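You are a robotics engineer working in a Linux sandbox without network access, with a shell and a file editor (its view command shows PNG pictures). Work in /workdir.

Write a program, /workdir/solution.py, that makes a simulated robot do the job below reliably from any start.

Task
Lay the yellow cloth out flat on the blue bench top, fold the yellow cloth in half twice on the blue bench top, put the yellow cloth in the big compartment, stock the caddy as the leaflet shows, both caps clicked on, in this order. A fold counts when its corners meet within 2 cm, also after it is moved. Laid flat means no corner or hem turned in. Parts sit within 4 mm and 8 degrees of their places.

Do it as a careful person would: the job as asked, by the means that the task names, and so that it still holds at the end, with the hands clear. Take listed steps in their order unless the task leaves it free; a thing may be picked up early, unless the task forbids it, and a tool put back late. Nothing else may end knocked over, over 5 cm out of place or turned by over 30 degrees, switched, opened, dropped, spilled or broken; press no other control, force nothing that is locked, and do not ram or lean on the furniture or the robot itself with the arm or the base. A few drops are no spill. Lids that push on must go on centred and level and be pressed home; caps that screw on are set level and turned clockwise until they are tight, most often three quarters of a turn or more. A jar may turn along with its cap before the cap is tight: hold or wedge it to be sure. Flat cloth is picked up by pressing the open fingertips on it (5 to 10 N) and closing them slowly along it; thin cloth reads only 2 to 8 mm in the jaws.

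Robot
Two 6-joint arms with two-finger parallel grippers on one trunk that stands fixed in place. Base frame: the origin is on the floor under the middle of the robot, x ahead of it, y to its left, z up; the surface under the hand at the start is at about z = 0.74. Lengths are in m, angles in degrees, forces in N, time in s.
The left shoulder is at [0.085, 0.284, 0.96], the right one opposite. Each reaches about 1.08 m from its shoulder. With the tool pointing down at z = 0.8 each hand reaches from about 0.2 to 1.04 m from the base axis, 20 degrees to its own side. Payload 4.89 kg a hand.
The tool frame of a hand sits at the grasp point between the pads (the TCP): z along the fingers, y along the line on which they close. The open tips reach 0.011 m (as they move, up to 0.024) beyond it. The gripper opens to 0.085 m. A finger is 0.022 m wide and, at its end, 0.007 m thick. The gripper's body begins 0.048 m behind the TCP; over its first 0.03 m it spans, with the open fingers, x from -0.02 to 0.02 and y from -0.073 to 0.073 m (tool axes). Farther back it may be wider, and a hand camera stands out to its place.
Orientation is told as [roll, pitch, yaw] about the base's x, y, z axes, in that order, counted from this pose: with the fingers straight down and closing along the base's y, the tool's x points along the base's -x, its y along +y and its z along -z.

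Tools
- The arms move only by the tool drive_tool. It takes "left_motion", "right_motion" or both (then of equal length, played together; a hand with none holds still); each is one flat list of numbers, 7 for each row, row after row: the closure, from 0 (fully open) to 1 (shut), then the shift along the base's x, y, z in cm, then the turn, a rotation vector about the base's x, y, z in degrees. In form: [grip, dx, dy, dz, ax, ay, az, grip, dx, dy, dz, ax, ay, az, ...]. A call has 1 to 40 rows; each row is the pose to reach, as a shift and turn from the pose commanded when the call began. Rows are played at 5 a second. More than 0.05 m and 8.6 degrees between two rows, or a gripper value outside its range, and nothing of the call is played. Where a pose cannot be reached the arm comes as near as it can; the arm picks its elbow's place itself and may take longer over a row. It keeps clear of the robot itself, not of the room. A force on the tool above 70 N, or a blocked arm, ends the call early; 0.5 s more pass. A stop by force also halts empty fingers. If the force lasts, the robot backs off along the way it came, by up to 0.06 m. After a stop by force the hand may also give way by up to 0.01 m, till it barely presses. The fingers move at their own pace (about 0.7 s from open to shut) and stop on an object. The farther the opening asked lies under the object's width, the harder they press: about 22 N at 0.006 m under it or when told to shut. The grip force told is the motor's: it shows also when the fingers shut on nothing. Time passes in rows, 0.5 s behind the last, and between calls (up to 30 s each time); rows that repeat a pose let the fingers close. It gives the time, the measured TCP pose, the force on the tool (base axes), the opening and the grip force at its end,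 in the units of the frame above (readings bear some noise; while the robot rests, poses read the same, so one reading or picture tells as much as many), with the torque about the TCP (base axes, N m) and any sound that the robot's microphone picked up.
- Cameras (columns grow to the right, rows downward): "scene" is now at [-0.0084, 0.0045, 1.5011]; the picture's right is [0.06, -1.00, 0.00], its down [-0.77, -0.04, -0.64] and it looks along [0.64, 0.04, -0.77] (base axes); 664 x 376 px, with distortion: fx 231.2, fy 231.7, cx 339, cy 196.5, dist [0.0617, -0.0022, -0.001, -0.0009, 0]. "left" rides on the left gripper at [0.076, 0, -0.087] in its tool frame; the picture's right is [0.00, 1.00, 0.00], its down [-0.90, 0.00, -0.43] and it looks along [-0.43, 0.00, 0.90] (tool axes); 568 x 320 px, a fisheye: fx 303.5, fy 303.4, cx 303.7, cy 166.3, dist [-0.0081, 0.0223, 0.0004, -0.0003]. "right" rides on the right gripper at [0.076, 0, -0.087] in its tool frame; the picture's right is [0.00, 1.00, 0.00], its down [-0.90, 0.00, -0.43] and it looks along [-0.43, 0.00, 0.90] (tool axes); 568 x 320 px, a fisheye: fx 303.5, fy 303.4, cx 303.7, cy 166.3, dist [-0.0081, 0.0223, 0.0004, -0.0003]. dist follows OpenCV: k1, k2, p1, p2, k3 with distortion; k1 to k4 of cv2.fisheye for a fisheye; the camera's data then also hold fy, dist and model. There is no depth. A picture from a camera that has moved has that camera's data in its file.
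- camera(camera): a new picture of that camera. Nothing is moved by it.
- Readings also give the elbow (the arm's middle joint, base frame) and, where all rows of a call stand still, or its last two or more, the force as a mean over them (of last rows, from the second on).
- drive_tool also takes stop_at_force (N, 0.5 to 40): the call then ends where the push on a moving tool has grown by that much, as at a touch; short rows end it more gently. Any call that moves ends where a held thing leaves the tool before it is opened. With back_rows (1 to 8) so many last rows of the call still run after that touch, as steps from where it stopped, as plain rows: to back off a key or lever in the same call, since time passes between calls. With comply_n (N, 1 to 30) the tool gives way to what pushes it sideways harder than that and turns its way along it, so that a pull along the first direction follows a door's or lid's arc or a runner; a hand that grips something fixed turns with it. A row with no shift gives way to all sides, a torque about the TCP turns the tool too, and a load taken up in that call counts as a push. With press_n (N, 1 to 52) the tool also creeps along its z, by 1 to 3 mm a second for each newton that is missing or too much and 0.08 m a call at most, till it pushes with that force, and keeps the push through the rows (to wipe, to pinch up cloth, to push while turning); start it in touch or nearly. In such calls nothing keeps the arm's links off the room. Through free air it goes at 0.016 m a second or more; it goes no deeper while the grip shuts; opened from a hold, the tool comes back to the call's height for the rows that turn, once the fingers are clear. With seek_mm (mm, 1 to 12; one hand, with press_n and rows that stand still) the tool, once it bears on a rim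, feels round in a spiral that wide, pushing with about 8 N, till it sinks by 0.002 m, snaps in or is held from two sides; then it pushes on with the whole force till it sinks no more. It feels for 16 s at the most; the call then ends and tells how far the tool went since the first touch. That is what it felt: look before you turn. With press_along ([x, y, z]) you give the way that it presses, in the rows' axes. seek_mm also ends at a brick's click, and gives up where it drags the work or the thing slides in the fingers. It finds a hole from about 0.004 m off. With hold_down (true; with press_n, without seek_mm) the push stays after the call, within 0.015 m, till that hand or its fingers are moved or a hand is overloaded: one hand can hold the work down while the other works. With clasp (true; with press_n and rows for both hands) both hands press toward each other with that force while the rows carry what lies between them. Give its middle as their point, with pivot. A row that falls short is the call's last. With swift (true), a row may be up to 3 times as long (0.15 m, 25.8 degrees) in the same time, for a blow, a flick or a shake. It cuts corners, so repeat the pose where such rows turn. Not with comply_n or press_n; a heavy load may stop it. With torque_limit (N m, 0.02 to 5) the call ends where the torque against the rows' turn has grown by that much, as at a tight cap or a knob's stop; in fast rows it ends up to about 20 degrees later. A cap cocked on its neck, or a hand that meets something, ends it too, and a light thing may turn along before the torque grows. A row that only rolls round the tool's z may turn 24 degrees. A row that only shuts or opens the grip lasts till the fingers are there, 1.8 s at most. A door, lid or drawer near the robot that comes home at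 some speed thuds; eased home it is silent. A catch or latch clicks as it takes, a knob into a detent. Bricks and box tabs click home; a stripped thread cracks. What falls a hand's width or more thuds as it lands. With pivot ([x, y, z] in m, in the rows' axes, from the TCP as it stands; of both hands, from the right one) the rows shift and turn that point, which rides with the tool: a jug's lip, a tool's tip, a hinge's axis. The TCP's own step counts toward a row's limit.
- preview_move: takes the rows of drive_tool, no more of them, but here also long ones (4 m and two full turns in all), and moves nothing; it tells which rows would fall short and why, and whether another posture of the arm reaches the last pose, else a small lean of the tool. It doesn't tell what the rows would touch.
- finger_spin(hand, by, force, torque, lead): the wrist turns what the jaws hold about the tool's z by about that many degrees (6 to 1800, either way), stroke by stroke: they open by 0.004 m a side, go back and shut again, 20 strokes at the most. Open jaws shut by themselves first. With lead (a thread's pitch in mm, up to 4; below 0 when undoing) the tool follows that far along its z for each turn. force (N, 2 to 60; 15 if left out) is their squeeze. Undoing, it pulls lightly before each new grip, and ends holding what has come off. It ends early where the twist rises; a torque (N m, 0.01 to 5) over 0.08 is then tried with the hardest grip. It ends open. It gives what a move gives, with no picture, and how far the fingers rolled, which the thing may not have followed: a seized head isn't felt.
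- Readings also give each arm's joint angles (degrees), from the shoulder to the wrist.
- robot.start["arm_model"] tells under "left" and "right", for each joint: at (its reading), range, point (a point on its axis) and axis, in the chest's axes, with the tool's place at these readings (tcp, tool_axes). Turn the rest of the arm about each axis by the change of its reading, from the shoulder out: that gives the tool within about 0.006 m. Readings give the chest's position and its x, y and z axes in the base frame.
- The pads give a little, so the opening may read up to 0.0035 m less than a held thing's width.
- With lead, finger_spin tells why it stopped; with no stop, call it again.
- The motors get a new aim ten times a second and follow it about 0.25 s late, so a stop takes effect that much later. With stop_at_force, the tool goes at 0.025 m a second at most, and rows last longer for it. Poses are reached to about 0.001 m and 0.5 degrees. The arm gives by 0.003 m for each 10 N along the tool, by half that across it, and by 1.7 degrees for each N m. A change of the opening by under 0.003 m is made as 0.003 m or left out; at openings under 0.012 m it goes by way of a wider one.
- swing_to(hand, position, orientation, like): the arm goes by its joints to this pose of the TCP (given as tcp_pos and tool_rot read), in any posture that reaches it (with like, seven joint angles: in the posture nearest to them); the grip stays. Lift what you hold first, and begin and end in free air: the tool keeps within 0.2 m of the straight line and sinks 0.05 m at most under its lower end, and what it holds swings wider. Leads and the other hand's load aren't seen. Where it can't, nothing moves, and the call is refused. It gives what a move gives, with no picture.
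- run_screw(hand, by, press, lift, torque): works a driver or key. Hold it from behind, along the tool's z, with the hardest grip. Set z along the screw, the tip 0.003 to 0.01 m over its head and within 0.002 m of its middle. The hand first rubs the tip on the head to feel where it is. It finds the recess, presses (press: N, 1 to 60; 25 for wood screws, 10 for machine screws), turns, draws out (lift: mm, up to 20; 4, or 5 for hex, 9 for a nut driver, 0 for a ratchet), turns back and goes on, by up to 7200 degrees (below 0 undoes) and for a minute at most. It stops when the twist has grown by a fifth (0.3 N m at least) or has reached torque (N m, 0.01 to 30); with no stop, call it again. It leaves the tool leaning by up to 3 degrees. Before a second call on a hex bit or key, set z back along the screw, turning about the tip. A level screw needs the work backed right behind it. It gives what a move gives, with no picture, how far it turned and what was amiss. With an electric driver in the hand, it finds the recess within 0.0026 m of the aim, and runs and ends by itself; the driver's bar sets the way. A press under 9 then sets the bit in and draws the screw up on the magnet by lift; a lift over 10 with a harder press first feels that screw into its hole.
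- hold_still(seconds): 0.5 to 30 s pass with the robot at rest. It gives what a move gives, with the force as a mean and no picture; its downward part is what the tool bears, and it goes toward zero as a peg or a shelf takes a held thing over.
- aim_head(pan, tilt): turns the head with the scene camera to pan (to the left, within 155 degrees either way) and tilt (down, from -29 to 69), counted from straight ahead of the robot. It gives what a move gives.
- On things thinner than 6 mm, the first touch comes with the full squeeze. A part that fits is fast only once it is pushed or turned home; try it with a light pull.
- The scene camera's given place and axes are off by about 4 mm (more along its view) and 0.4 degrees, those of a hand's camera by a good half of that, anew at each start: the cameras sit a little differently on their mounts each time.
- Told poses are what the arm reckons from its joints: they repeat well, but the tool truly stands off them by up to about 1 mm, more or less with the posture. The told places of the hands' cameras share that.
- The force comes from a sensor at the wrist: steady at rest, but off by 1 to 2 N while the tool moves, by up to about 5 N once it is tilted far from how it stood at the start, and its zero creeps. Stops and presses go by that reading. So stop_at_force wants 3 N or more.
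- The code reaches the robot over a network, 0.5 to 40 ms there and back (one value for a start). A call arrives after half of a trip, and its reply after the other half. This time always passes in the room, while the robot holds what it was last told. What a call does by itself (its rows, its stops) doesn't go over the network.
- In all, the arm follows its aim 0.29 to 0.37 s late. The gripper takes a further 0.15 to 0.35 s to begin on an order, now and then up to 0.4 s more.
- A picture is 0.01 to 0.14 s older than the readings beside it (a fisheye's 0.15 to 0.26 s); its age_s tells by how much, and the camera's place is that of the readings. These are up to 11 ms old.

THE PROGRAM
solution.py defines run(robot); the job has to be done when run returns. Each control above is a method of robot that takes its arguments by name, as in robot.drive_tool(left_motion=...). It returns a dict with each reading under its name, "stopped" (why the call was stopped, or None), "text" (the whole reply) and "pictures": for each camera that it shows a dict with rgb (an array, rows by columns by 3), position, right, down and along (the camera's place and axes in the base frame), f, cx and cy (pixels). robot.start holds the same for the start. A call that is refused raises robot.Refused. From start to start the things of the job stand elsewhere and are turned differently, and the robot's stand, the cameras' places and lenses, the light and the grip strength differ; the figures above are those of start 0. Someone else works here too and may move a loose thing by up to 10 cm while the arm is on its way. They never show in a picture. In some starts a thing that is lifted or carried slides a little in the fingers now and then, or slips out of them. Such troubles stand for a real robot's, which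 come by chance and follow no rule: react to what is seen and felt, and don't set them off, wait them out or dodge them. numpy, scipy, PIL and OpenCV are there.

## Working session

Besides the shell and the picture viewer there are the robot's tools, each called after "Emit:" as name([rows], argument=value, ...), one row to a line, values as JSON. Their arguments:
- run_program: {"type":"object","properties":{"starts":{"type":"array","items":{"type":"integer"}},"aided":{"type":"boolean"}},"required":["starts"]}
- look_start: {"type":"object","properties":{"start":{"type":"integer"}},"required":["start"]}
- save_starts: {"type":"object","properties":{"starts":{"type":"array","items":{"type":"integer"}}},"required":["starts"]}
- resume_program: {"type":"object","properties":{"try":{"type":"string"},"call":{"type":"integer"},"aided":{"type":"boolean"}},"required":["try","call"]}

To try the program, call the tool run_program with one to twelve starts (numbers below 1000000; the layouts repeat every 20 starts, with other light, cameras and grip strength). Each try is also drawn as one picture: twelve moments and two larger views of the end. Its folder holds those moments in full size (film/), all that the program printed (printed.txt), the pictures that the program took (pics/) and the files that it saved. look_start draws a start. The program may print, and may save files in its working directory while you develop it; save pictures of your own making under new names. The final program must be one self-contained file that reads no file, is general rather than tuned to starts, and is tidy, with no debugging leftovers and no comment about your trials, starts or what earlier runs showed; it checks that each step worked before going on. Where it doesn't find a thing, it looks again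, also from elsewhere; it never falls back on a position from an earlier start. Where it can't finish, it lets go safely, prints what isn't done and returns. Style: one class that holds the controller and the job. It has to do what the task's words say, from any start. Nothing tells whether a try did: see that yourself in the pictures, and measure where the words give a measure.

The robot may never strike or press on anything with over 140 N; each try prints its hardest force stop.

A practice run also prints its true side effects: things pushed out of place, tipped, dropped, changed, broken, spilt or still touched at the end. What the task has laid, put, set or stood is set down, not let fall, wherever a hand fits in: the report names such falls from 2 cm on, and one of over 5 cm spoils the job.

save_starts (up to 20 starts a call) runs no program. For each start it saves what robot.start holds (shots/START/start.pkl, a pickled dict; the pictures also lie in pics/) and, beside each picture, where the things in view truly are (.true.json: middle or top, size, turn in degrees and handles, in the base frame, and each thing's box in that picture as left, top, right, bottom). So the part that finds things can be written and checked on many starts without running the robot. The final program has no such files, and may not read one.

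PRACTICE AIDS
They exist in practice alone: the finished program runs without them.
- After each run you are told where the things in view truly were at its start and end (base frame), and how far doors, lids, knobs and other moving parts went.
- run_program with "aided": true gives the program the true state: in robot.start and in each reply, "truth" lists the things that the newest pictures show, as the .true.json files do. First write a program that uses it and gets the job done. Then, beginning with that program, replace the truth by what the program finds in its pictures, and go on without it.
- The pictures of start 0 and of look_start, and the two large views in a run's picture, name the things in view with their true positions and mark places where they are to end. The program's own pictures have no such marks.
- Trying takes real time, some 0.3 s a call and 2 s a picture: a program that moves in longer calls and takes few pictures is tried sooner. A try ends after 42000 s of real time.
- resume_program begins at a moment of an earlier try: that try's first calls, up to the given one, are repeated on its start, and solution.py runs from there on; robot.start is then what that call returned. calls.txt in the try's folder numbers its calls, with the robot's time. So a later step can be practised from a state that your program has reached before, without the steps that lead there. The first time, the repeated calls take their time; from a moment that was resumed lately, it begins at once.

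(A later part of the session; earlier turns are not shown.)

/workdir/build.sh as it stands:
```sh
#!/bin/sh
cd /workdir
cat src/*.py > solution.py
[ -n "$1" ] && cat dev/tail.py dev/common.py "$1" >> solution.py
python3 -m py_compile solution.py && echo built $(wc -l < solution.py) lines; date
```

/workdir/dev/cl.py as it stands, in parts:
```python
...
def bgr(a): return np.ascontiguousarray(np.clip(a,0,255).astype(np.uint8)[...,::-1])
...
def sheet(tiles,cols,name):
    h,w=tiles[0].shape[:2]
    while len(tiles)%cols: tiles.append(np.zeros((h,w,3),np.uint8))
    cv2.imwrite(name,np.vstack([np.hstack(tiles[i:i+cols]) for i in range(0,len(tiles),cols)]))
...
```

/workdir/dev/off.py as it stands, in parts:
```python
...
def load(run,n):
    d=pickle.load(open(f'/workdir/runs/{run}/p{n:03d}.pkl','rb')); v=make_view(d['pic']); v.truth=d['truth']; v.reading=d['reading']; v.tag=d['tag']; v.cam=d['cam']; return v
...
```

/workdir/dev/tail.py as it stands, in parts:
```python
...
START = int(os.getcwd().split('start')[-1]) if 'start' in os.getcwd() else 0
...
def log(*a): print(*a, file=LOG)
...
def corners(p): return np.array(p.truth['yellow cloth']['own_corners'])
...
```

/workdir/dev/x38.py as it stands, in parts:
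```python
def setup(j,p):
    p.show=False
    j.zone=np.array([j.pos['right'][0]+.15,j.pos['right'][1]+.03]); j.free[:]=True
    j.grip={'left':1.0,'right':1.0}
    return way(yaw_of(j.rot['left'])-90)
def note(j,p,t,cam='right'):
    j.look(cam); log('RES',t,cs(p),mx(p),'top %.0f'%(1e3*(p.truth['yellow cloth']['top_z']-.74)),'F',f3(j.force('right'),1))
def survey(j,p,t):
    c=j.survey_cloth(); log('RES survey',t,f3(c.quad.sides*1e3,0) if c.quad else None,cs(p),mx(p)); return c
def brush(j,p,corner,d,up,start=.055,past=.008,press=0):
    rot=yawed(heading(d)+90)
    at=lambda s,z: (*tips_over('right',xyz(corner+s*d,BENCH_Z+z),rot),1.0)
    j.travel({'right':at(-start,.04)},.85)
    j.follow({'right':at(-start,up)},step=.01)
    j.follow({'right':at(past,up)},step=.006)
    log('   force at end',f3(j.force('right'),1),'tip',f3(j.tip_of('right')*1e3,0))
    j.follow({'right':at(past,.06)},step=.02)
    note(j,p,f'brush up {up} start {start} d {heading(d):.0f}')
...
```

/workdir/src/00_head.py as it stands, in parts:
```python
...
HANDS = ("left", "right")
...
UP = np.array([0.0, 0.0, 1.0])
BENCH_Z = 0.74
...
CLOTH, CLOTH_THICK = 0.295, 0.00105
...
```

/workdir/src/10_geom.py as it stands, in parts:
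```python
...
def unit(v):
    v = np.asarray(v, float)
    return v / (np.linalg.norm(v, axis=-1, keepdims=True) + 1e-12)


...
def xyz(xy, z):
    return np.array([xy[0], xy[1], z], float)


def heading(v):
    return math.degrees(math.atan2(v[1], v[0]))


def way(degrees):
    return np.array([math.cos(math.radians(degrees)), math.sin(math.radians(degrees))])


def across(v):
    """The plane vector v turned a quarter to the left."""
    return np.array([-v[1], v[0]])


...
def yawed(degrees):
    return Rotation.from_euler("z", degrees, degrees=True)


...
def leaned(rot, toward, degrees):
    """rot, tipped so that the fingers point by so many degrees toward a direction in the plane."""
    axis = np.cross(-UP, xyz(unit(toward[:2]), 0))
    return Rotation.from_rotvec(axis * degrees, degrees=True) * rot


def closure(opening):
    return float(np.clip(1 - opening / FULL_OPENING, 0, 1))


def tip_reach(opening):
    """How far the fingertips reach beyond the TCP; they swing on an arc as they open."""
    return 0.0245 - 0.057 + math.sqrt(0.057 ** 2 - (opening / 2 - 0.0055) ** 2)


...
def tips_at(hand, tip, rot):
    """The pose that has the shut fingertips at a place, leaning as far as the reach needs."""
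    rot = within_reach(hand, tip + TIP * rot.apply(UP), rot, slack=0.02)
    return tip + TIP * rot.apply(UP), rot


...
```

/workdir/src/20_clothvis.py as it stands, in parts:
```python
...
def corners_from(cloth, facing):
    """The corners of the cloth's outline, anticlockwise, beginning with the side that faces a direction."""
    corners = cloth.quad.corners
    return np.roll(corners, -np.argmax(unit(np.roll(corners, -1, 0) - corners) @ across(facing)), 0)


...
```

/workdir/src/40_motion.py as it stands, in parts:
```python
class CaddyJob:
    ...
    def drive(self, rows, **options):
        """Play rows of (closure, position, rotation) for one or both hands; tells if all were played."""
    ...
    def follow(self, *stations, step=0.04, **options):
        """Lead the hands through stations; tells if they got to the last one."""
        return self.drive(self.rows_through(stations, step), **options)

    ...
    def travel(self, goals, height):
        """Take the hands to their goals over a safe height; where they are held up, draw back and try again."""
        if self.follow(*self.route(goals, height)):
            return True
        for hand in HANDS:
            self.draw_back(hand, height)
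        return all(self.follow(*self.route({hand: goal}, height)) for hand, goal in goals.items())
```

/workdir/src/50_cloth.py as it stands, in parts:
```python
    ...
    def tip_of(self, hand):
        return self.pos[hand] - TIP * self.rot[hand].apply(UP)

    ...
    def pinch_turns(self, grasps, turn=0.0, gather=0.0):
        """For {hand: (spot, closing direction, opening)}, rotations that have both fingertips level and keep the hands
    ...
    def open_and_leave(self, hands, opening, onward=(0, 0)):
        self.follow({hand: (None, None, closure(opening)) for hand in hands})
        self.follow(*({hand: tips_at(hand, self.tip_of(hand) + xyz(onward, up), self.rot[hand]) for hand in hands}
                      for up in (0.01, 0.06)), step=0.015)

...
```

Emit:
resume_program(try="070_start201", call=152, aided=true)

```text
start 201: the program ran to its end; ended at 386 s after 33 calls; force stops 0; side effects: none; picture: runs/071_start201/film.png
truly, at the start (base frame, m): yellow cloth middle [0.573, -0.243, 0.757], its own corners [[0.462, -0.228, 0.746], [0.578, -0.243, 0.741], [0.663, -0.16, 0.741], [0.511, -0.279, 0.757]], 21% lying open; blue bench top top [0.68, 0.17, 0.74], turned -90.0 degrees; big compartment top [0.558, 0.165, 0.748], turned -93.0 degrees; cleaning caddy middle [0.555, 0.106, 0.756], turned -93.0 degrees; spray bottle middle [0.383, 0.207, 0.794], turned -90.0 degrees; dust puffer middle [0.383, 0.146, 0.8], turned -90.0 degrees; gel pot middle [0.384, -0.042, 0.766], turned -90.0 degrees; key brush middle [0.397, 0.297, 0.781], turned -106.0 degrees; swab tube middle [0.31, 0.146, 0.779], turned -87.0 degrees; spray cap middle [0.31, 0.221, 0.752], turned -40.0 degrees; swab tube cap middle [0.396, 0.033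, 0.752], turned 115.0 degrees; caddy leaflet middle [0.837, 0.198, 0.873], turned -73.0 degrees; stock tray middle [0.384, 0.103, 0.746], turned -90.0 degrees
truly, at the end (base frame, m): yellow cloth middle [0.338, -0.447, 0.746], its own corners [[0.274, -0.52, 0.75], [0.27, -0.507, 0.764], [0.273, -0.512, 0.741], [0.265, -0.507, 0.74]], 26% lying open; blue bench top top [0.68, 0.17, 0.74], turned -90.0 degrees; big compartment top [0.558, 0.165, 0.748], turned -93.0 degrees; cleaning caddy middle [0.555, 0.106, 0.756], turned -93.0 degrees; spray bottle middle [0.383, 0.207, 0.794], turned -90.0 degrees; dust puffer middle [0.383, 0.146, 0.8], turned -90.0 degrees; gel pot middle [0.384, -0.042, 0.766], turned -90.0 degrees; key brush middle [0.397, 0.297, 0.781], turned -106.0 degrees; swab tube middle [0.31, 0.146, 0.779], turned -87.0 degrees; spray cap middle [0.31, 0.221, 0.752], turned -40.0 degrees; swab tube cap middle [0.396, 0.033, 0.752], turned 115.0 degrees; stock tray middle [0.384, 0.103, 0.746], turned -90.0 degrees
```

Emit:
resume_program(try="070_start211", call=272, aided=true)

```text
start 211: the program ran to its end; ended at 674 s after 33 calls; force stops 0; side effects: none; picture: runs/072_start211/film.png
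truly, at the start (base frame, m): yellow cloth middle [0.639, -0.174, 0.759], its own corners [[0.544, -0.226, 0.741], [0.643, -0.189, 0.741], [0.718, -0.05, 0.741], [0.657, -0.254, 0.741]], 28% lying open; blue bench top top [0.73, 0.22, 0.74], turned -90.0 degrees; big compartment top [0.604, 0.211, 0.748], turned -94.0 degrees; cleaning caddy middle [0.599, 0.152, 0.756], turned -94.0 degrees; spray bottle middle [0.395, 0.265, 0.794], turned -80.0 degrees; dust puffer middle [0.418, 0.192, 0.8], turned -90.0 degrees; gel pot middle [0.419, 0.017, 0.766], turned -169.0 degrees; key brush middle [0.413, 0.13, 0.785], turned -49.0 degrees; swab tube middle [0.361, 0.049, 0.779], turned -46.0 degrees; spray cap middle [0.361, 0.199, 0.752], turned 162.0 degrees; swab tube cap middle [0.361, -0.003, 0.748], turned -14.0 degrees; stock tray middle [0.418, 0.15, 0.746], turned -90.0 degrees; caddy leaflet middle [0.85, 0.16, 0.873], turned -84.0 degrees
truly, at the end (base frame, m): yellow cloth middle [0.353, -0.44, 0.736], its own corners [[0.313, -0.531, 0.731], [0.316, -0.529, 0.731], [0.329, -0.528, 0.725], [0.308, -0.515, 0.747]], 23% lying open; blue bench top top [0.73, 0.22, 0.74], turned -90.0 degrees; big compartment top [0.604, 0.211, 0.748], turned -94.0 degrees; cleaning caddy middle [0.599, 0.152, 0.756], turned -94.0 degrees; spray bottle middle [0.395, 0.265, 0.794], turned -80.0 degrees; dust puffer middle [0.418, 0.192, 0.8], turned -90.0 degrees; gel pot middle [0.419, 0.017, 0.766], turned -169.0 degrees; key brush middle [0.413, 0.13, 0.785], turned -49.0 degrees; swab tube middle [0.361, 0.049, 0.779], turned -46.0 degrees; spray cap middle [0.361, 0.199, 0.752], turned 162.0 degrees; swab tube cap middle [0.361, -0.003, 0.748], turned -14.0 degrees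; stock tray middle [0.418, 0.15, 0.746], turned -90.0 degrees
```

```bash
cd /workdir && ./build.sh; ls runs | tail -3; for d in runs/071* runs/072*; do echo $d; cut -c1-220 $d/log.txt | grep -v camera; done
```

```text
built 1886 lines
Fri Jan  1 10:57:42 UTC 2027
070_start211
071_start201
072_start211
runs/071_start201
outward 99.70866866843122  tips [421 -438 12][304 -460 16]
RES held [303 -480 42][313 -460 20][299 -490 4][291 -486 2]  max 42 top 42 F [2.1 0.3 -0.9]
#3 t346.4  L[0.4199 -0.4347 0.7753][8 2 -170] F[-0.4 -0.1 0.2] T[0.00 -0.02 0.04] g24.4/0 R[0.3067 -0.4738 0.7754][38 0 10] F[2.3 0.1 -0.8] T[0.12 0.38 0.09] g24.1/0 
RES opened [307 -481 40][315 -455 29][299 -490 2][290 -486 1]  max 49 top 40 F [2.3 0.1 -0.8]
#6 t347.7  L[0.4248 -0.4669 0.7846][14 3 -170] F[-0.1 0.3 -0.4] T[-0.04 0.00 0.02] g24.4/0 R[0.3126 -0.5088 0.7862][38 0 10] F[2.2 -0.4 -0.7] T[0.19 0.36 0.04] g24.1/0 
RES left 0.01 [301 -496 15][313 -468 23][295 -490 2][287 -485 1]  max 38 top 24 F [2.2 -0.4 -0.7]
#9 t349.1  L[0.4249 -0.4668 0.8339][16 4 -170] F[-0.5 0.3 -0.5] T[-0.06 -0.05 0.03] g24.4/0 R[0.3127 -0.5082 0.8359][37 0 10] F[1.9 0.2 -1.9] T[0.21 0.34 0.05] g24.1/0 
RES left 0.06 [301 -496 16][313 -468 23][295 -490 2][287 -485 1]  max 38 top 27 F [1.9 0.2 -1.9]
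#12 t355.4 view_cloth<survey_cloth L[0.4504 0.0478 1.0493][-0 -0 0] F[0.0 0.2 0.3] T[-0.04 0.02 0.02] g85.1/0 R[0.2926 -0.5025 0.9590][0 25 -90] F[1.6 0.0 -0.1] T[0.07 0.29 0.00] g85.1/0 
#14 t357.3 view_cloth<survey_cloth R[0.4090 -0.5183 0.9584][0 25 -90] F[0.9 0.2 -0.5] T[0.05 0.18 -0.03] g85.1/0 
RES survey released [159 149 139 152] [301 -496 16][313 -468 23][295 -490 2][287 -485 1]  max 38
#16 t360.9 brush R[0.3241 -0.4576 0.8052][-2 3 -44] F[0.1 0.7 0.6] T[-0.10 0.02 0.03] g0.0/24 
#17 t362.3 brush R[0.3253 -0.4580 0.7736][-4 4 -44] F[0.6 0.5 0.0] T[-0.07 0.08 0.03] g0.0/24 
#18 t365.1 brush R[0.2851 -0.5030 0.7757][-10 10 -45] F[1.9 1.3 -1.3] T[-0.16 0.34 0.07] g0.0/24 
   force at end [1.9 1.3 -1.3] tip [279 -503 752]
#19 t366.3 brush R[0.2827 -0.5029 0.8267][-7 7 -44] F[1.7 0.8 -1.5] T[-0.12 0.30 0.03] g0.0/23 
RES brush up 0.008 start 0.055 d -134 [300 -496 15][302 -479 25][295 -490 1][286 -485 1]  max 29 top 25 F [1.7 0.8 -1.5]
#21 t369.5 view_cloth<survey_cloth R[0.3036 -0.5181 0.9593][0 26 -90] F[0.9 -0.3 0.1] T[0.11 0.19 -0.02] g84.8/0 
#23 t371.4 view_cloth<survey_cloth R[0.4093 -0.5181 0.9581][0 26 -90] F[1.4 0.4 0.5] T[-0.03 0.25 -0.01] g84.8/0 
RES survey brushed 0.008 [160 150 139 154] [300 -496 15][302 -479 25][295 -490 1][286 -485 1]  max 29
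#25 t375.0 brush R[0.3239 -0.4577 0.8053][-2 3 -44] F[1.5 0.5 0.1] T[-0.05 0.23 0.03] g0.0/23 
#26 t376.4 brush R[0.3252 -0.4577 0.7707][-4 4 -44] F[1.1 0.4 0.2] T[-0.04 0.16 0.03] g0.0/23 
#27 t379.2 brush R[0.2846 -0.5035 0.7721][-9 10 -45] F[1.6 1.1 -1.4] T[-0.16 0.30 0.06] g0.0/22 
   force at end [1.6 1.1 -1.4] tip [279 -503 749]
#28 t380.4 brush R[0.2832 -0.5029 0.8264][-7 7 -44] F[2.1 0.3 -0.5] T[-0.06 0.32 0.02] g0.0/24 
RES brush up 0.005 start 0.055 d -134 [274 -520 10][270 -507 24][273 -512 1][265 -507 0]  max 25 top 25 F [2.1 0.3 -0.5]
#30 t383.6 view_cloth<survey_cloth R[0.3037 -0.5180 0.9588][0 26 -90] F[1.6 -0.4 -0.2] T[0.12 0.29 0.00] g84.8/0 
#32 t385.5 view_cloth<survey_cloth R[0.3914 -0.5430 0.9587][0 26 -90] F[1.1 0.4 0.1] T[-0.02 0.22 -0.04] g84.8/0 
RES survey brushed 0.005 [154 136 154 160] [274 -520 10][270 -507 24][273 -512 1][265 -507 0]  max 25
wall 205
runs/072_start211
outward 98.61708495858764  tips [476 -407 12][356 -418 16]
RES held [353 -438 39][355 -444 19][352 -455 2][369 -422 24]  max 43 top 39 F [-0.3 -1.2 -0.3]
#3 t634.4  L[0.4737 -0.4038 0.7737][5 1 -171] F[-0.2 0.2 -0.9] T[-0.05 -0.04 0.00] g23.6/0 R[0.3579 -0.4328 0.7754][38 -0 9] F[0.0 -1.3 -0.8] T[0.23 -0.02 0.01] g23.6/0 
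RES opened [355 -445 32][353 -451 13][352 -455 1][370 -422 28]  max 46 top 32 F [0.0 -1.3 -0.8]
#6 t635.7  L[0.4777 -0.4356 0.7832][13 4 -171] F[0.1 0.9 -1.2] T[-0.16 0.00 -0.03] g23.6/0 R[0.3626 -0.4672 0.7853][38 -0 9] F[-0.2 -1.3 -0.9] T[0.22 -0.06 -0.02] g23.6/0 
RES left 0.01 [350 -451 14][352 -451 12][352 -455 1][365 -431 20]  max 33 top 20 F [-0.2 -1.3 -0.9]
#9 t637.2  L[0.4776 -0.4358 0.8329][13 4 -171] F[0.1 0.3 -1.5] T[-0.08 0.01 -0.05] g23.6/0 R[0.3632 -0.4673 0.8353][38 -0 9] F[-0.2 -1.4 -1.1] T[0.25 -0.03 -0.01] g23.6/0 
RES left 0.06 [350 -451 14][352 -451 12][352 -455 1][365 -431 20]  max 33 top 20 F [-0.2 -1.4 -1.1]
#12 t643.5 view_cloth<survey_cloth L[0.4497 0.0887 1.0497][0 -0 0] F[-0.3 0.0 -0.6] T[-0.01 -0.09 -0.01] g85.2/0 R[0.3458 -0.4618 0.9590][0 26 -90] F[-0.3 -1.3 -0.8] T[0.23 -0.06 -0.02] g85.2/0 
#14 t645.4 view_cloth<survey_cloth R[0.4574 -0.4663 0.9590][0 26 -90] F[-0.6 -0.8 -0.1] T[0.10 -0.12 -0.04] g85.2/0 
RES survey released [150 146 147 151] [350 -451 14][352 -451 12][352 -455 1][365 -431 20]  max 33
#16 t649.1 brush R[0.3783 -0.4047 0.8041][0 1 -34] F[-0.2 -0.5 0.5] T[0.07 -0.04 -0.02] g0.0/21 
#17 t650.6 brush R[0.3786 -0.4047 0.7718][0 1 -34] F[-0.4 -0.3 0.1] T[0.04 -0.06 -0.02] g0.0/21 
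#18 t653.5 brush R[0.3430 -0.4570 0.7720][0 0 -34] F[-0.5 0.0 -0.4] T[0.02 -0.07 -0.01] g0.0/21 
   force at end [-0.5 0.0 -0.4] tip [343 -457 748]
#19 t654.7 brush R[0.3428 -0.4570 0.8239][0 0 -34] F[0.0 -0.6 -0.1] T[0.10 0.00 -0.04] g0.0/21 
RES brush up 0.008 start 0.055 d -124 [332 -479 12][335 -479 10][336 -483 1][342 -465 23]  max 29 top 23 F [0.0 -0.6 -0.1]
#21 t658.0 view_cloth<survey_cloth R[0.3514 -0.4672 0.9588][0 26 -90] F[0.0 -0.8 -0.8] T[0.16 -0.01 -0.01] g84.8/0 
#23 t660.0 view_cloth<survey_cloth R[0.4368 -0.4889 0.9588][0 26 -90] F[-1.0 -0.8 -0.4] T[0.13 -0.16 -0.04] g84.8/0 
RES survey brushed 0.008 [147 152 149 152] [332 -479 12][335 -479 10][336 -483 1][342 -465 23]  max 29
#25 t663.6 brush R[0.3553 -0.4318 0.8040][0 0 -31] F[0.0 0.2 0.2] T[-0.03 0.02 -0.01] g0.0/20 
#26 t665.1 brush R[0.3553 -0.4317 0.7692][0 1 -31] F[-0.3 -0.8 0.6] T[0.12 -0.05 -0.01] g0.0/20 
#27 t668.0 brush R[0.3246 -0.4853 0.7701][-2 4 -31] F[0.1 -0.2 -0.1] T[0.03 0.01 0.00] g0.0/20 
   force at end [0.1 -0.2 -0.1] tip [323 -486 746]
#28 t669.2 brush R[0.3238 -0.4846 0.8247][-1 2 -31] F[0.2 -0.3 -0.5] T[0.04 0.04 -0.02] g0.0/20 
RES brush up 0.005 start 0.055 d -121 [313 -531 -9][316 -529 -9][329 -528 -15][308 -515 7]  max 33 top 21 F [0.2 -0.3 -0.5]
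#30 t672.5 view_cloth<survey_cloth R[0.3318 -0.4891 0.9586][0 26 -90] F[-0.3 -1.6 -0.6] T[0.24 -0.06 -0.03] g85.2/0 
#32 t674.5 view_cloth<survey_cloth R[0.4187 -0.5307 0.9586][0 26 -90] F[-0.8 -1.2 -0.7] T[0.20 -0.11 -0.05] g85.2/0 
RES survey brushed 0.005 None [313 -531 -9][316 -529 -9][329 -528 -15][308 -515 7]  max 33
wall 159
```

```bash
cd /workdir && cat > dev/pv.py <<'E'
import sys,glob,pickle,cv2,numpy as np
sys.path.insert(0,'/workdir/dev')
from cl import sheet,bgr
tiles=[]
cols=int(sys.argv[1])
for spec in sys.argv[2:]:
    run,ns=spec.split(':')
    run=glob.glob(f'/workdir/runs/{run}*')[0]
    for n in ns.split(','):
        d=pickle.load(open(f'{run}/p{int(n):03d}.pkl','rb'))
        im=bgr(d['pic']['rgb'])[:, 60:520].copy(); cv2.putText(im,f'{run[-12:]} {n} {d["cam"]}',(3,14),0,0.5,(255,255,255),1); tiles.append(im)
sheet(tiles,cols,'/workdir/tmp/cl.png')
E
python dev/pv.py 4 071:1,4,7,10,2,5,8,11 072:1,4,7,10,2,5,8,11
```

```text
(no output)
```

View /workdir/tmp/cl.png

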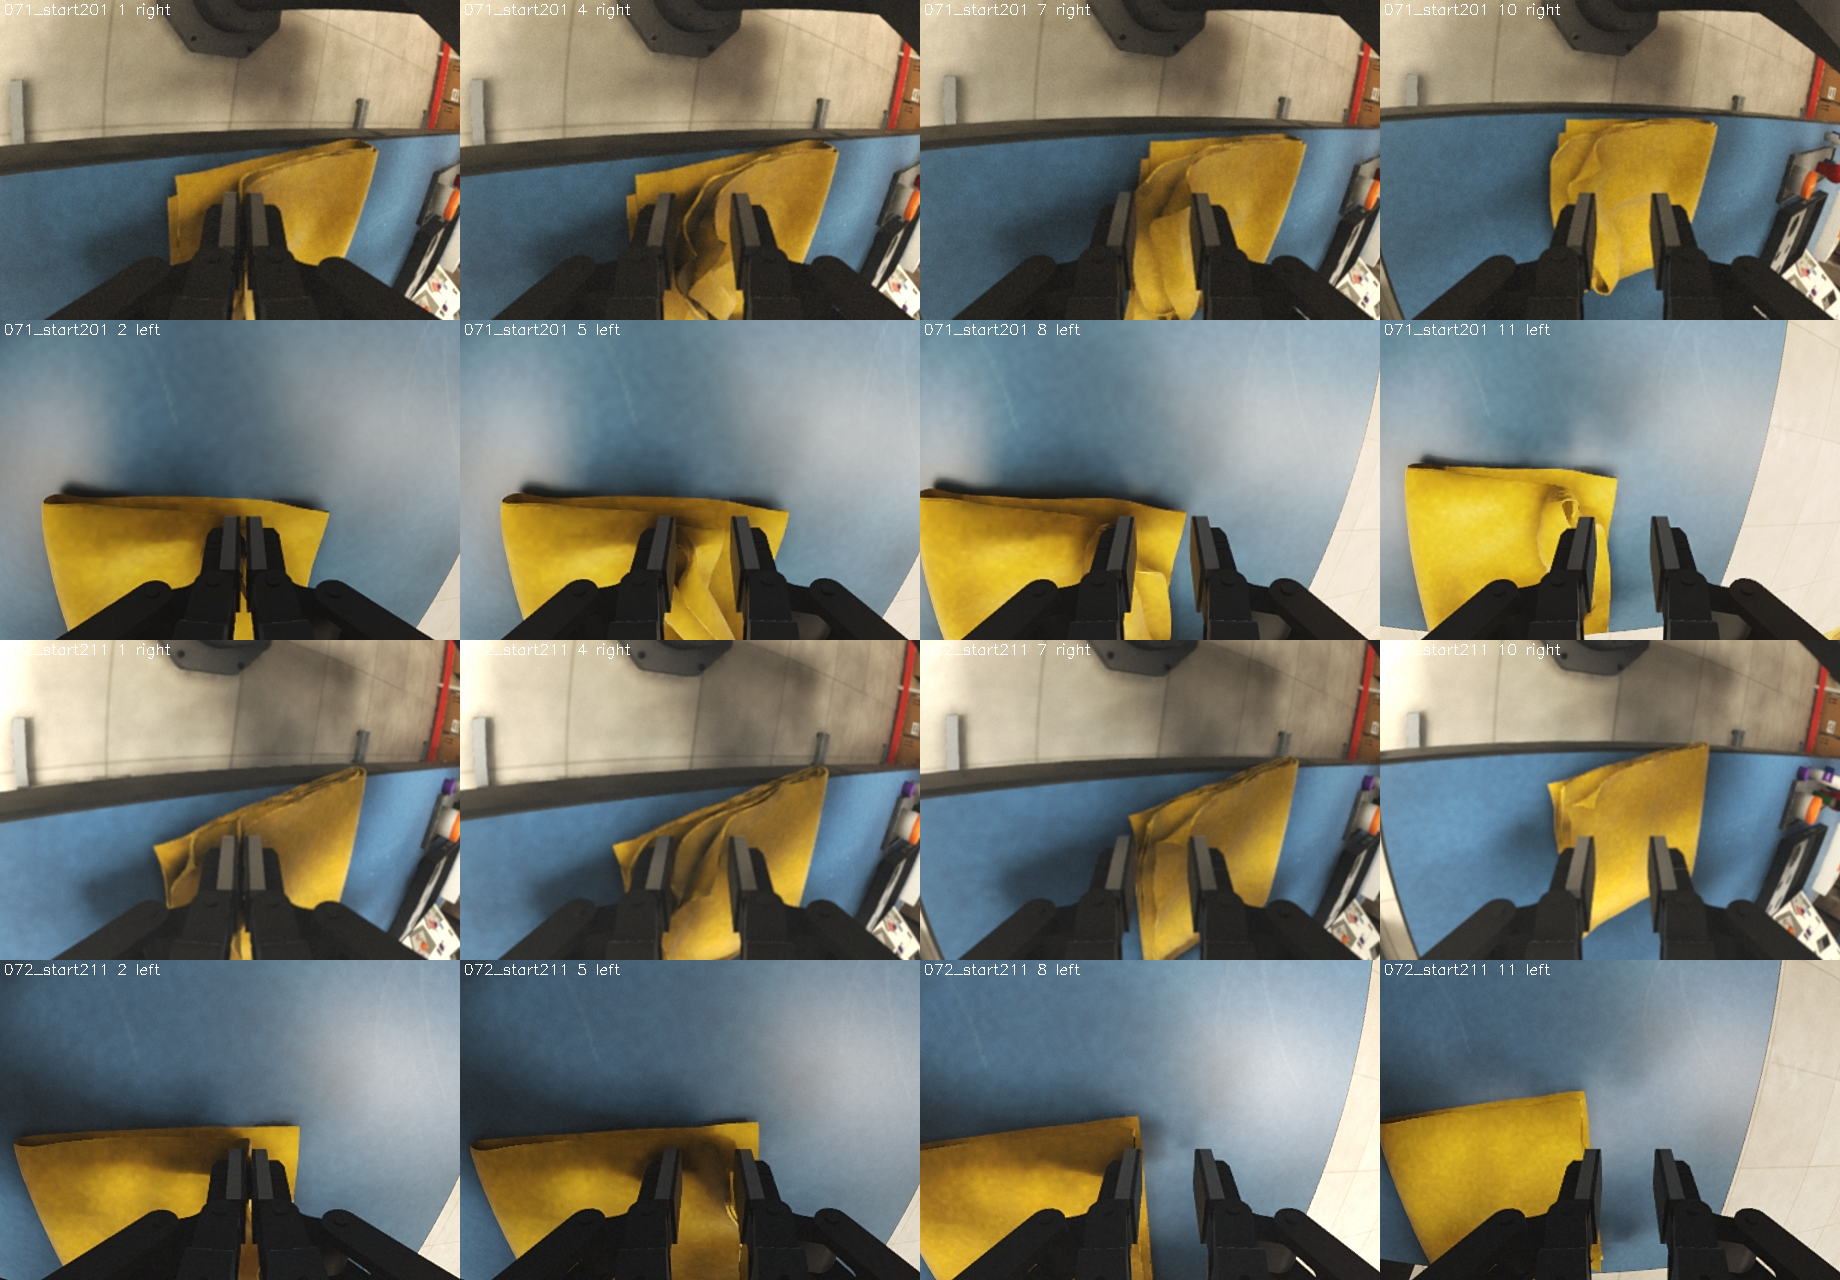

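```bash
cd /workdir && python - <<'E'
s=open('dev/x38.py').read()
s=s[:s.index('def brush')]+'''
def smooth(j,p,end,outward,L=.07,G=.066,tilt=2,N=5,level=True):
    pin=end-L*outward
    rots=j.pinch_turns({'right':(pin+L/2*outward,outward,.06)})
    if not rots: log('RES no turn'); return
    rot=rots['right']; dip=.011*abs(rot.apply([1,0,0])[2])
    def row(gap,up=0,t=tilt):
        lean=leaned(yawed(0),outward,t)
        return xyz(pin,BENCH_Z+4*CLOTH_THICK+dip+up)+lean.apply(xyz(outward*gap/2,0)+tip_reach(gap)*rot.apply(UP)),lean*rot,closure(gap)
    j.travel({'right':row(.0145,.04)},.85)
    j.follow({'right':row(.0145,.003)},step=.008)
    gaps=np.linspace(.0145,G,1+math.floor((G-.0145)/.0033))
    rows=[row(.0145,.003)]*4+[row(g,.003) for g in gaps]+[row(G,.003)]+([row(G,.003,-1)]*3 if level else [])
    j.drive({'right':[(g,pos,r) for pos,r,g in rows]},press_n=N,press_along=[0,0,-1])
    note(j,p,'stroked')
    j.follow({'right':(j.pos['right']+.05*UP,)},step=.015)
    note(j,p,f'smoothed d {heading(outward):.0f} tilt {tilt} N {N}')
def release(j,p):
    outward=setup(j,p); T=j.tip_of('right')
    j.open_and_leave(HANDS,.024,-.035*outward)
    j.cloth_at=T[:2]+.05*outward-.05*across(outward),.2
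    return survey(j,p,'released')
def exp(j,p):
    c=release(j,p)
    far_left,near_left,near_right,far_right=corners_from(c,way(90))
    right,near=unit(near_right-near_left),unit(near_right-far_right)
    smooth(j,p,near_right-.004*near,unit(right+.8*near))
    if START==201:
        smooth(j,p,far_right+.02*near,right,L=.08,G=.076)
        smooth(j,p,far_right+.07*near,right,L=.08,G=.076)
    c=survey(j,p,'smoothed')
'''
open('dev/x39.py','w').write(s)
E
./build.sh dev/x39.py
```

```text
built 2040 lines
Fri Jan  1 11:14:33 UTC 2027
```

Emit:
resume_program(try="070_start211", call=272, aided=true)

```text
start 211: the program ran to its end; ended at 645 s after 6 calls; force stops 0; side effects: none; picture: runs/073_start211/film.png
truly, at the start (base frame, m): yellow cloth middle [0.639, -0.174, 0.759], its own corners [[0.544, -0.226, 0.741], [0.643, -0.189, 0.741], [0.718, -0.05, 0.741], [0.657, -0.254, 0.741]], 28% lying open; blue bench top top [0.73, 0.22, 0.74], turned -90.0 degrees; big compartment top [0.604, 0.211, 0.748], turned -94.0 degrees; cleaning caddy middle [0.599, 0.152, 0.756], turned -94.0 degrees; spray bottle middle [0.395, 0.265, 0.794], turned -80.0 degrees; dust puffer middle [0.418, 0.192, 0.8], turned -90.0 degrees; gel pot middle [0.419, 0.017, 0.766], turned -169.0 degrees; key brush middle [0.413, 0.13, 0.785], turned -49.0 degrees; swab tube middle [0.361, 0.049, 0.779], turned -46.0 degrees; spray cap middle [0.361, 0.199, 0.752], turned 162.0 degrees; swab tube cap middle [0.361, -0.003, 0.748], turned -14.0 degrees; stock tray middle [0.418, 0.15, 0.746], turned -90.0 degrees; caddy leaflet middle [0.85, 0.16, 0.873], turned -84.0 degrees
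truly, at the end (base frame, m): yellow cloth middle [0.406, -0.371, 0.744], its own corners [[0.35, -0.451, 0.754], [0.352, -0.451, 0.752], [0.352, -0.455, 0.741], [0.365, -0.431, 0.76]], 26% lying open; blue bench top top [0.73, 0.22, 0.74], turned -90.0 degrees; big compartment top [0.604, 0.211, 0.748], turned -94.0 degrees; cleaning caddy middle [0.599, 0.152, 0.756], turned -94.0 degrees; spray bottle middle [0.395, 0.265, 0.794], turned -80.0 degrees; dust puffer middle [0.418, 0.192, 0.8], turned -90.0 degrees; gel pot middle [0.419, 0.017, 0.766], turned -169.0 degrees; key brush middle [0.413, 0.13, 0.785], turned -49.0 degrees; swab tube middle [0.361, 0.049, 0.779], turned -46.0 degrees; spray cap middle [0.361, 0.199, 0.752], turned 162.0 degrees; swab tube cap middle [0.361, -0.003, 0.748], turned -14.0 degrees; stock tray middle [0.418, 0.15, 0.746], turned -90.0 degrees
way(frame[2] + 90)
           ~~~~~^^^^
TypeError: 'NoneType' object is not subscriptable
```

```bash
cd /workdir; for d in runs/073*; do echo $d; cut -c1-220 $d/log.txt; done
```

```text
runs/073_start211
#1 t634.2 open_and_leave<release L[0.4738 -0.4038 0.7740][5 1 -171] F[0.2 0.2 -1.4] T[-0.04 0.01 -0.02] g23.6/0 R[0.3580 -0.4328 0.7754][38 -0 9] F[-0.2 -1.2 -0.6] T[0.18 -0.03 0.00] g23.6/0 
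#2 t636.3 open_and_leave<release L[0.4774 -0.4357 0.8325][13 4 -171] F[0.3 0.2 -2.1] T[-0.09 0.01 -0.05] g23.6/0 R[0.3629 -0.4672 0.8355][38 -0 9] F[0.0 -1.3 -1.2] T[0.26 -0.02 -0.02] g23.6/0 
#3 t642.6 view_cloth<survey_cloth L[0.4495 0.0888 1.0490][-0 0 0] F[0.3 -0.1 -1.4] T[0.01 0.01 -0.01] g85.2/0 R[0.3448 -0.4622 0.9587][0 26 -90] F[-0.3 -1.0 -0.3] T[0.16 -0.05 -0.01] g85.2/0 
#4 camera right view_cloth<survey_cloth
#5 t644.5 view_cloth<survey_cloth R[0.4570 -0.4666 0.9582][0 26 -90] F[-0.3 -1.0 -0.1] T[0.12 -0.07 -0.03] g85.2/0 
#6 camera right view_cloth<survey_cloth
RES survey released [150 146 147 150] [350 -451 14][352 -451 12][352 -455 1][365 -431 20]  max 33
Traceback (most recent call last):
  File "solution.py", line 1930, in run
    try: exp(job, p)
         ~~~^^^^^^^^
  File "solution.py", line 2036, in exp
    smooth(j,p,near_right-.004*near,unit(right+.8*near))
    ~~~~~~^^^^^^^^^^^^^^^^^^^^^^^^^^^^^^^^^^^^^^^^^^^^^^
  File "solution.py", line 2013, in smooth
    rots=j.pinch_turns({'right':(pin+L/2*outward,outward,.06)})
  File "solution.py", line 1071, in pinch_turns
    obstacles, choices, middle = self.obstacles(), {}, np.mean([spot for spot, _, _ in grasps.values()], 0)
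                                 ~~~~~~~~~~~~~~^^
  File "solution.py", line 1655, in obstacles
    points += [at_height(placed(self.caddy, rectangle(CADDY_HALF)), z) for z in (CADDY_RIM, CADDY_RIM - 0.015)]
                         ~~~~~~^^^^^^^^^^^^^^^^^^^^^^^^^^^^^^^^^^^
  File "solution.py", line 136, in placed
    return frame[:2] + local[..., :1] * way(frame[2]) + local[..., 1:2] * way(frame[2] + 90)
           ~~~~~^^^^
TypeError: 'NoneType' object is not subscriptable

wall 72
```

```bash
cd /workdir && sed -i "s/    p.show=False/    p.show=False; j.obstacles=lambda: np.array([[.6,.1,.77]])/" dev/x39.py && ./build.sh dev/x39.py
```

```text
built 2040 lines
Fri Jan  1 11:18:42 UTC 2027
```

Emit:
resume_program(try="070_start211", call=272, aided=true)

```text
start 211: the program ran to its end; ended at 662 s after 16 calls; force stops 0; side effects: none; picture: runs/074_start211/film.png
truly, at the start (base frame, m): yellow cloth middle [0.639, -0.174, 0.759], its own corners [[0.544, -0.226, 0.741], [0.643, -0.189, 0.741], [0.718, -0.05, 0.741], [0.657, -0.254, 0.741]], 28% lying open; blue bench top top [0.73, 0.22, 0.74], turned -90.0 degrees; big compartment top [0.604, 0.211, 0.748], turned -94.0 degrees; cleaning caddy middle [0.599, 0.152, 0.756], turned -94.0 degrees; spray bottle middle [0.395, 0.265, 0.794], turned -80.0 degrees; dust puffer middle [0.418, 0.192, 0.8], turned -90.0 degrees; gel pot middle [0.419, 0.017, 0.766], turned -169.0 degrees; key brush middle [0.413, 0.13, 0.785], turned -49.0 degrees; swab tube middle [0.361, 0.049, 0.779], turned -46.0 degrees; spray cap middle [0.361, 0.199, 0.752], turned 162.0 degrees; swab tube cap middle [0.361, -0.003, 0.748], turned -14.0 degrees; stock tray middle [0.418, 0.15, 0.746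], turned -90.0 degrees; caddy leaflet middle [0.85, 0.16, 0.873], turned -84.0 degrees
truly, at the end (base frame, m): yellow cloth middle [0.401, -0.382, 0.744], its own corners [[0.344, -0.463, 0.75], [0.346, -0.463, 0.748], [0.347, -0.466, 0.741], [0.356, -0.451, 0.763]], 26% lying open; blue bench top top [0.73, 0.22, 0.74], turned -90.0 degrees; big compartment top [0.604, 0.211, 0.748], turned -94.0 degrees; cleaning caddy middle [0.599, 0.152, 0.756], turned -94.0 degrees; spray bottle middle [0.395, 0.265, 0.794], turned -80.0 degrees; dust puffer middle [0.418, 0.192, 0.8], turned -90.0 degrees; gel pot middle [0.419, 0.017, 0.766], turned -169.0 degrees; key brush middle [0.413, 0.13, 0.785], turned -49.0 degrees; swab tube middle [0.361, 0.049, 0.779], turned -46.0 degrees; spray cap middle [0.361, 0.199, 0.752], turned 162.0 degrees; swab tube cap middle [0.361, -0.003, 0.748], turned -14.0 degrees; stock tray middle [0.418, 0.15, 0.746], turned -90.0 degrees
```

Emit:
resume_program(try="070_start201", call=152, aided=true)

```text
start 201: the program ran to its end; ended at 398 s after 28 calls; force stops 0; side effects: none; picture: runs/075_start201/film.png
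truly, at the start (base frame, m): yellow cloth middle [0.573, -0.243, 0.757], its own corners [[0.462, -0.228, 0.746], [0.578, -0.243, 0.741], [0.663, -0.16, 0.741], [0.511, -0.279, 0.757]], 21% lying open; blue bench top top [0.68, 0.17, 0.74], turned -90.0 degrees; big compartment top [0.558, 0.165, 0.748], turned -93.0 degrees; cleaning caddy middle [0.555, 0.106, 0.756], turned -93.0 degrees; spray bottle middle [0.383, 0.207, 0.794], turned -90.0 degrees; dust puffer middle [0.383, 0.146, 0.8], turned -90.0 degrees; gel pot middle [0.384, -0.042, 0.766], turned -90.0 degrees; key brush middle [0.397, 0.297, 0.781], turned -106.0 degrees; swab tube middle [0.31, 0.146, 0.779], turned -87.0 degrees; spray cap middle [0.31, 0.221, 0.752], turned -40.0 degrees; swab tube cap middle [0.396, 0.033, 0.752], turned 115.0 degrees; caddy leaflet middle [0.837, 0.198, 0.873], turned -73.0 degrees; stock tray middle [0.384, 0.103, 0.746], turned -90.0 degrees
truly, at the end (base frame, m): yellow cloth middle [0.355, -0.437, 0.745], its own corners [[0.286, -0.507, 0.751], [0.287, -0.497, 0.764], [0.288, -0.5, 0.741], [0.28, -0.495, 0.741]], 26% lying open; blue bench top top [0.68, 0.17, 0.74], turned -90.0 degrees; big compartment top [0.558, 0.165, 0.748], turned -93.0 degrees; cleaning caddy middle [0.555, 0.106, 0.756], turned -93.0 degrees; spray bottle middle [0.383, 0.207, 0.794], turned -90.0 degrees; dust puffer middle [0.383, 0.146, 0.8], turned -90.0 degrees; gel pot middle [0.384, -0.042, 0.766], turned -90.0 degrees; key brush middle [0.397, 0.297, 0.781], turned -106.0 degrees; swab tube middle [0.31, 0.146, 0.779], turned -87.0 degrees; spray cap middle [0.31, 0.221, 0.752], turned -40.0 degrees; swab tube cap middle [0.396, 0.033, 0.752], turned 115.0 degrees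; stock tray middle [0.384, 0.103, 0.746], turned -90.0 degrees
```

```bash
cd /workdir; for d in runs/074* runs/075*; do echo $d; cut -c1-200 $d/log.txt | tail -n +7; done
```

```text
runs/074_start211
RES survey released [150 146 147 151] [350 -451 14][352 -451 12][352 -455 1][365 -431 20]  max 33
#7 t648.2 smooth R[0.3810 -0.3928 0.8088][-2 0 -27] F[0.0 -0.5 0.6] T[0.07 -0.01 -0.02] g14.8/0 
#8 t649.9 smooth R[0.3809 -0.3926 0.7720][-2 0 -27] F[0.0 0.0 1.0] T[-0.01 0.00 -0.01] g14.8/0 
#9 t655.3 smooth R[0.3681 -0.4174 0.7613][1 0 -27] F[0.1 -0.3 5.9] T[-0.16 0.16 -0.03] g66.8/2 
#10 camera right note<smooth
RES stroked [345 -463 2][346 -463 1][347 -465 1][345 -457 13]  max 15 top 15 F [0.1 -0.3 5.9]
#11 t656.8 smooth R[0.3681 -0.4165 0.8099][1 0 -27] F[0.0 -0.2 0.0] T[0.04 -0.01 -0.02] g66.0/0 
#12 camera right note<smooth
RES smoothed d -117 tilt 2 N 5 [344 -463 10][346 -463 8][347 -466 1][356 -451 23]  max 28 top 23 F [0.0 -0.2 0.0]
#13 t660.3 view_cloth<survey_cloth R[0.3514 -0.4659 0.9593][0 26 -90] F[-0.1 -0.8 -1.0] T[0.18 -0.03 -0.01] g84.8/0 
#14 camera right view_cloth<survey_cloth
#15 t662.3 view_cloth<survey_cloth R[0.4507 -0.4760 0.9587][0 26 -90] F[-0.6 -0.7 -0.2] T[0.09 -0.09 -0.04] g84.8/0 
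#16 camera right view_cloth<survey_cloth
RES survey smoothed [148 148 148 150] [344 -463 10][346 -463 8][347 -466 1][356 -451 23]  max 28
wall 119
runs/075_start201
RES survey released [159 150 138 152] [301 -496 16][313 -469 23][295 -490 2][286 -485 1]  max 38
#7 t359.9 smooth R[0.3295 -0.4480 0.8111][-2 12 -36] F[1.6 1.0 -0.9] T[-0.10 0.30 0.06] g14.3/0 
#8 t361.5 smooth R[0.3292 -0.4481 0.7740][-2 12 -36] F[2.0 0.6 -0.5] T[-0.06 0.34 0.07] g14.3/0 
#9 t367.5 smooth R[0.3131 -0.4694 0.7608][2 12 -35] F[0.6 0.8 3.1] T[0.00 0.10 0.04] g66.1/0 
#10 camera right note<smooth
RES stroked [293 -498 1][299 -485 25][293 -491 1][284 -486 1]  max 28 top 26 F [0.6 0.8 3.1]
#11 t368.9 smooth R[0.3129 -0.4692 0.8100][1 12 -35] F[1.1 0.1 -1.1] T[0.02 0.23 0.01] g66.1/0 
#12 camera right note<smooth
RES smoothed d -126 tilt 2 N 5 [295 -498 13][297 -486 23][293 -491 1][284 -486 1]  max 26 top 26 F [1.1 0.1 -1.1]
#13 t371.8 smooth R[0.4118 -0.4114 0.8090][-2 0 1] F[0.6 0.8 1.1] T[-0.12 0.11 0.01] g14.8/0 
#14 t373.4 smooth R[0.4119 -0.4114 0.7721][-2 0 1] F[0.0 0.7 0.9] T[-0.09 0.01 0.01] g14.8/0 
#15 t379.4 smooth R[0.4126 -0.4439 0.7580][1 0 1] F[-0.2 1.3 4.0] T[-0.25 0.06 -0.02] g76.7/1 
#16 camera right note<smooth
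RES stroked [286 -508 12][287 -499 22][288 -500 1][279 -495 1]  max 23 top 22 F [-0.2 1.3 4.0]
#17 t380.8 smooth R[0.4123 -0.4437 0.8068][1 0 1] F[0.6 0.9 0.0] T[-0.11 0.11 -0.03] g76.4/0 
#18 camera right note<smooth
RES smoothed d -89 tilt 2 N 5 [286 -507 12][287 -498 23][288 -500 1][279 -495 1]  max 24 top 23 F [0.6 0.9 0.0]
#19 t383.1 smooth R[0.3616 -0.4159 0.8087][-2 0 1] F[-0.1 -0.1 0.4] T[0.03 -0.01 0.02] g14.0/0 
#20 t384.7 smooth R[0.3619 -0.4158 0.7724][-2 0 1] F[0.5 1.2 1.2] T[-0.16 0.08 0.00] g14.3/0 
#21 t390.7 smooth R[0.3627 -0.4478 0.7585][1 -0 1] F[1.0 0.8 4.6] T[-0.24 0.05 0.03] g76.7/2 
#22 camera right note<smooth
RES stroked [286 -507 11][287 -497 24][288 -500 1][280 -495 1]  max 24 top 24 F [1.0 0.8 4.6]
#23 t392.1 smooth R[0.3624 -0.4478 0.8077][1 -0 1] F[0.8 0.2 0.1] T[-0.03 0.12 0.00] g76.4/0 
#24 camera right note<smooth
RES smoothed d -89 tilt 2 N 5 [286 -507 11][287 -497 24][288 -500 1][280 -495 1]  max 24 top 24 F [0.8 0.2 0.1]
#25 t396.2 view_cloth<survey_cloth R[0.3049 -0.5177 0.9591][0 25 -90] F[1.6 0.3 -0.3] T[0.04 0.27 0.01] g85.1/0 
#26 camera right view_cloth<survey_cloth
#27 t398.0 view_cloth<survey_cloth R[0.4071 -0.5343 0.9586][0 25 -90] F[1.1 -0.4 -0.5] T[0.12 0.22 -0.01] g85.1/0 
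#28 camera right view_cloth<survey_cloth
RES survey smoothed [145 123 147 172] [286 -507 11][287 -497 24][288 -500 1][280 -495 1]  max 24
wall 321
```

```bash
cd /workdir && python dev/pv.py 4 074:6,10,12,16 075:6,10,12,16,18,22,24,28
```

```text
(no output)
```

View /workdir/tmp/cl.png

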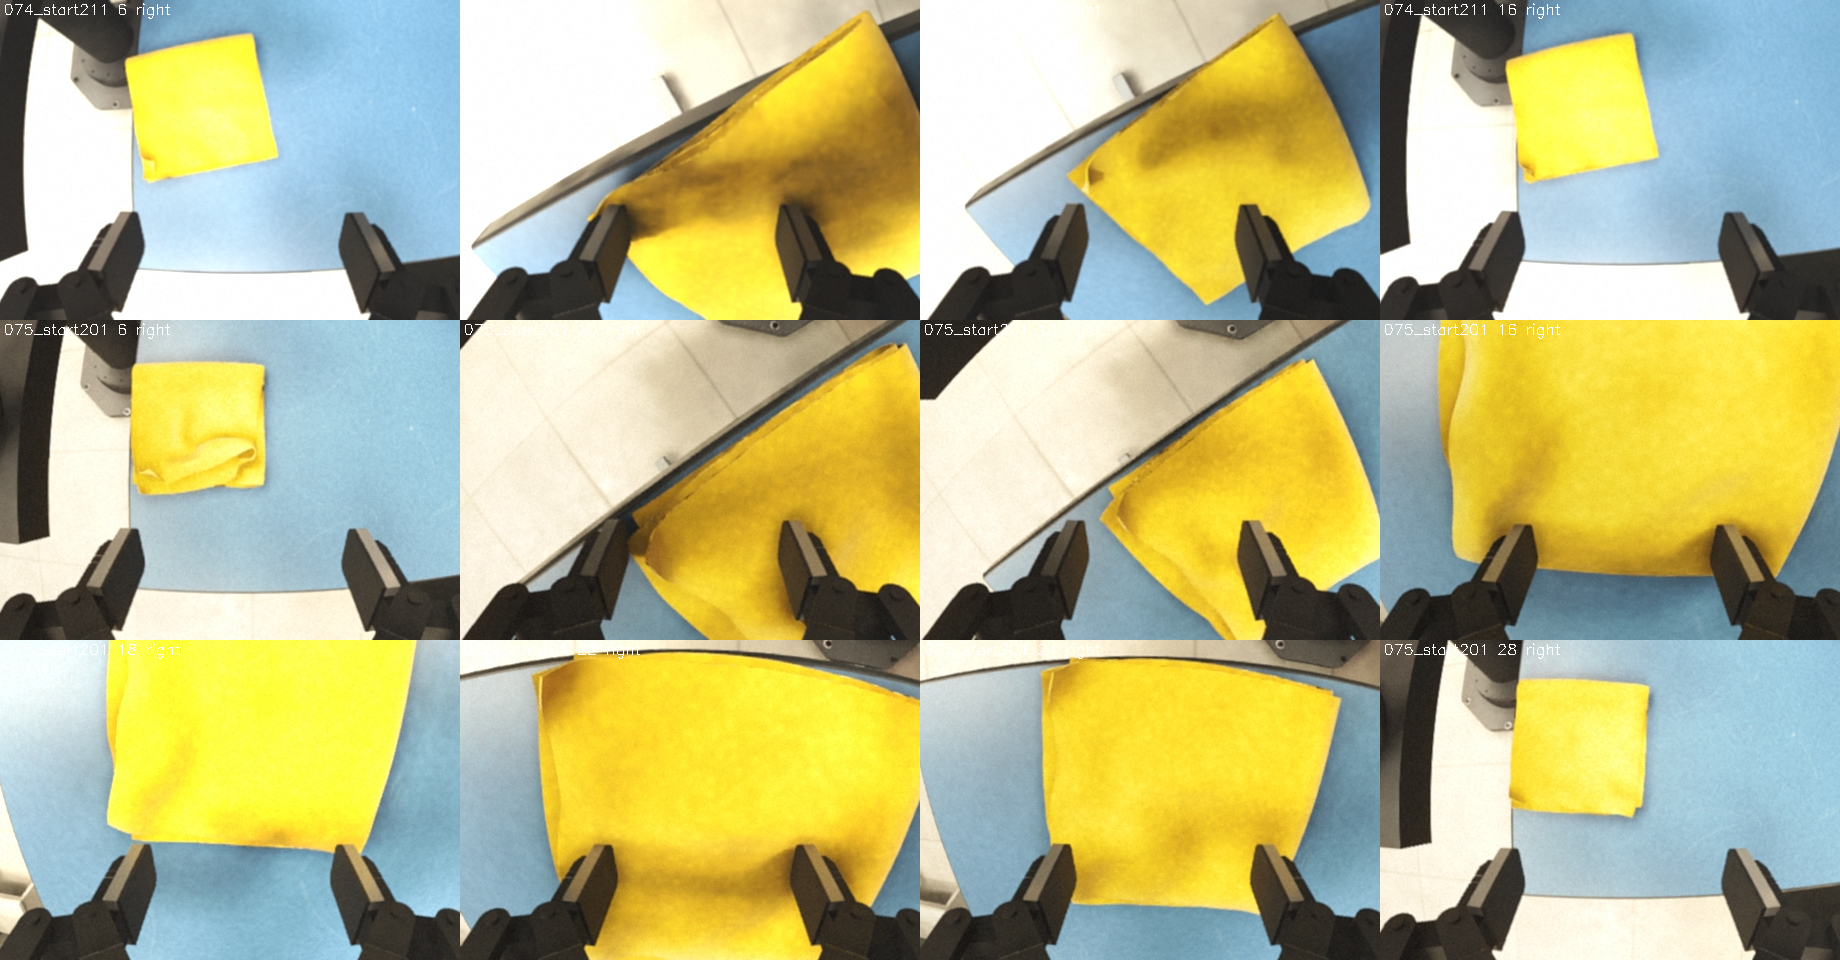

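```bash
cd /workdir && python - <<'E'
s=open('dev/x39.py').read()
s=s[:s.index('def exp')]+'''
def pressat(j,p,at,d,N,rows):
    rot=j.pinch_turns({'right':(at,d,.02)})['right']
    j.travel({'right':(*tips_at('right',xyz(at,BENCH_Z+.04),rot),1.0)},.8)
    j.follow({'right':tips_at('right',xyz(at,BENCH_Z+.007),rot)},step=.008)
    j.drive({'right':[(1.0,j.pos['right'],j.rot['right'])]*rows},press_n=N,press_along=[0,0,-1]); note(j,p,'pressing')
    j.follow({'right':(j.pos['right']+.05*UP,)},step=.015); note(j,p,f'pressed {N} {rows}')
def exp(j,p):
    c=release(j,p)
    far_left,near_left,near_right,far_right=corners_from(c,way(90))
    right,near=unit(near_right-near_left),unit(near_right-far_right)
    d=unit(right+.8*near)
    smooth(j,p,near_right,d,L=.06,G=.082,tilt=1,N=8,level=False)
    at=corners(p)[2,:2]
    smooth(j,p,at,d,L=.05,G=.066,tilt=0,N=8,level=False)
    pressat(j,p,corners(p)[2,:2]-.008*d,d,8,30)
'''
open('dev/x40.py','w').write(s)
E
./build.sh dev/x40.py
```

```text
built 2047 lines
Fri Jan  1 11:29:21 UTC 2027
```

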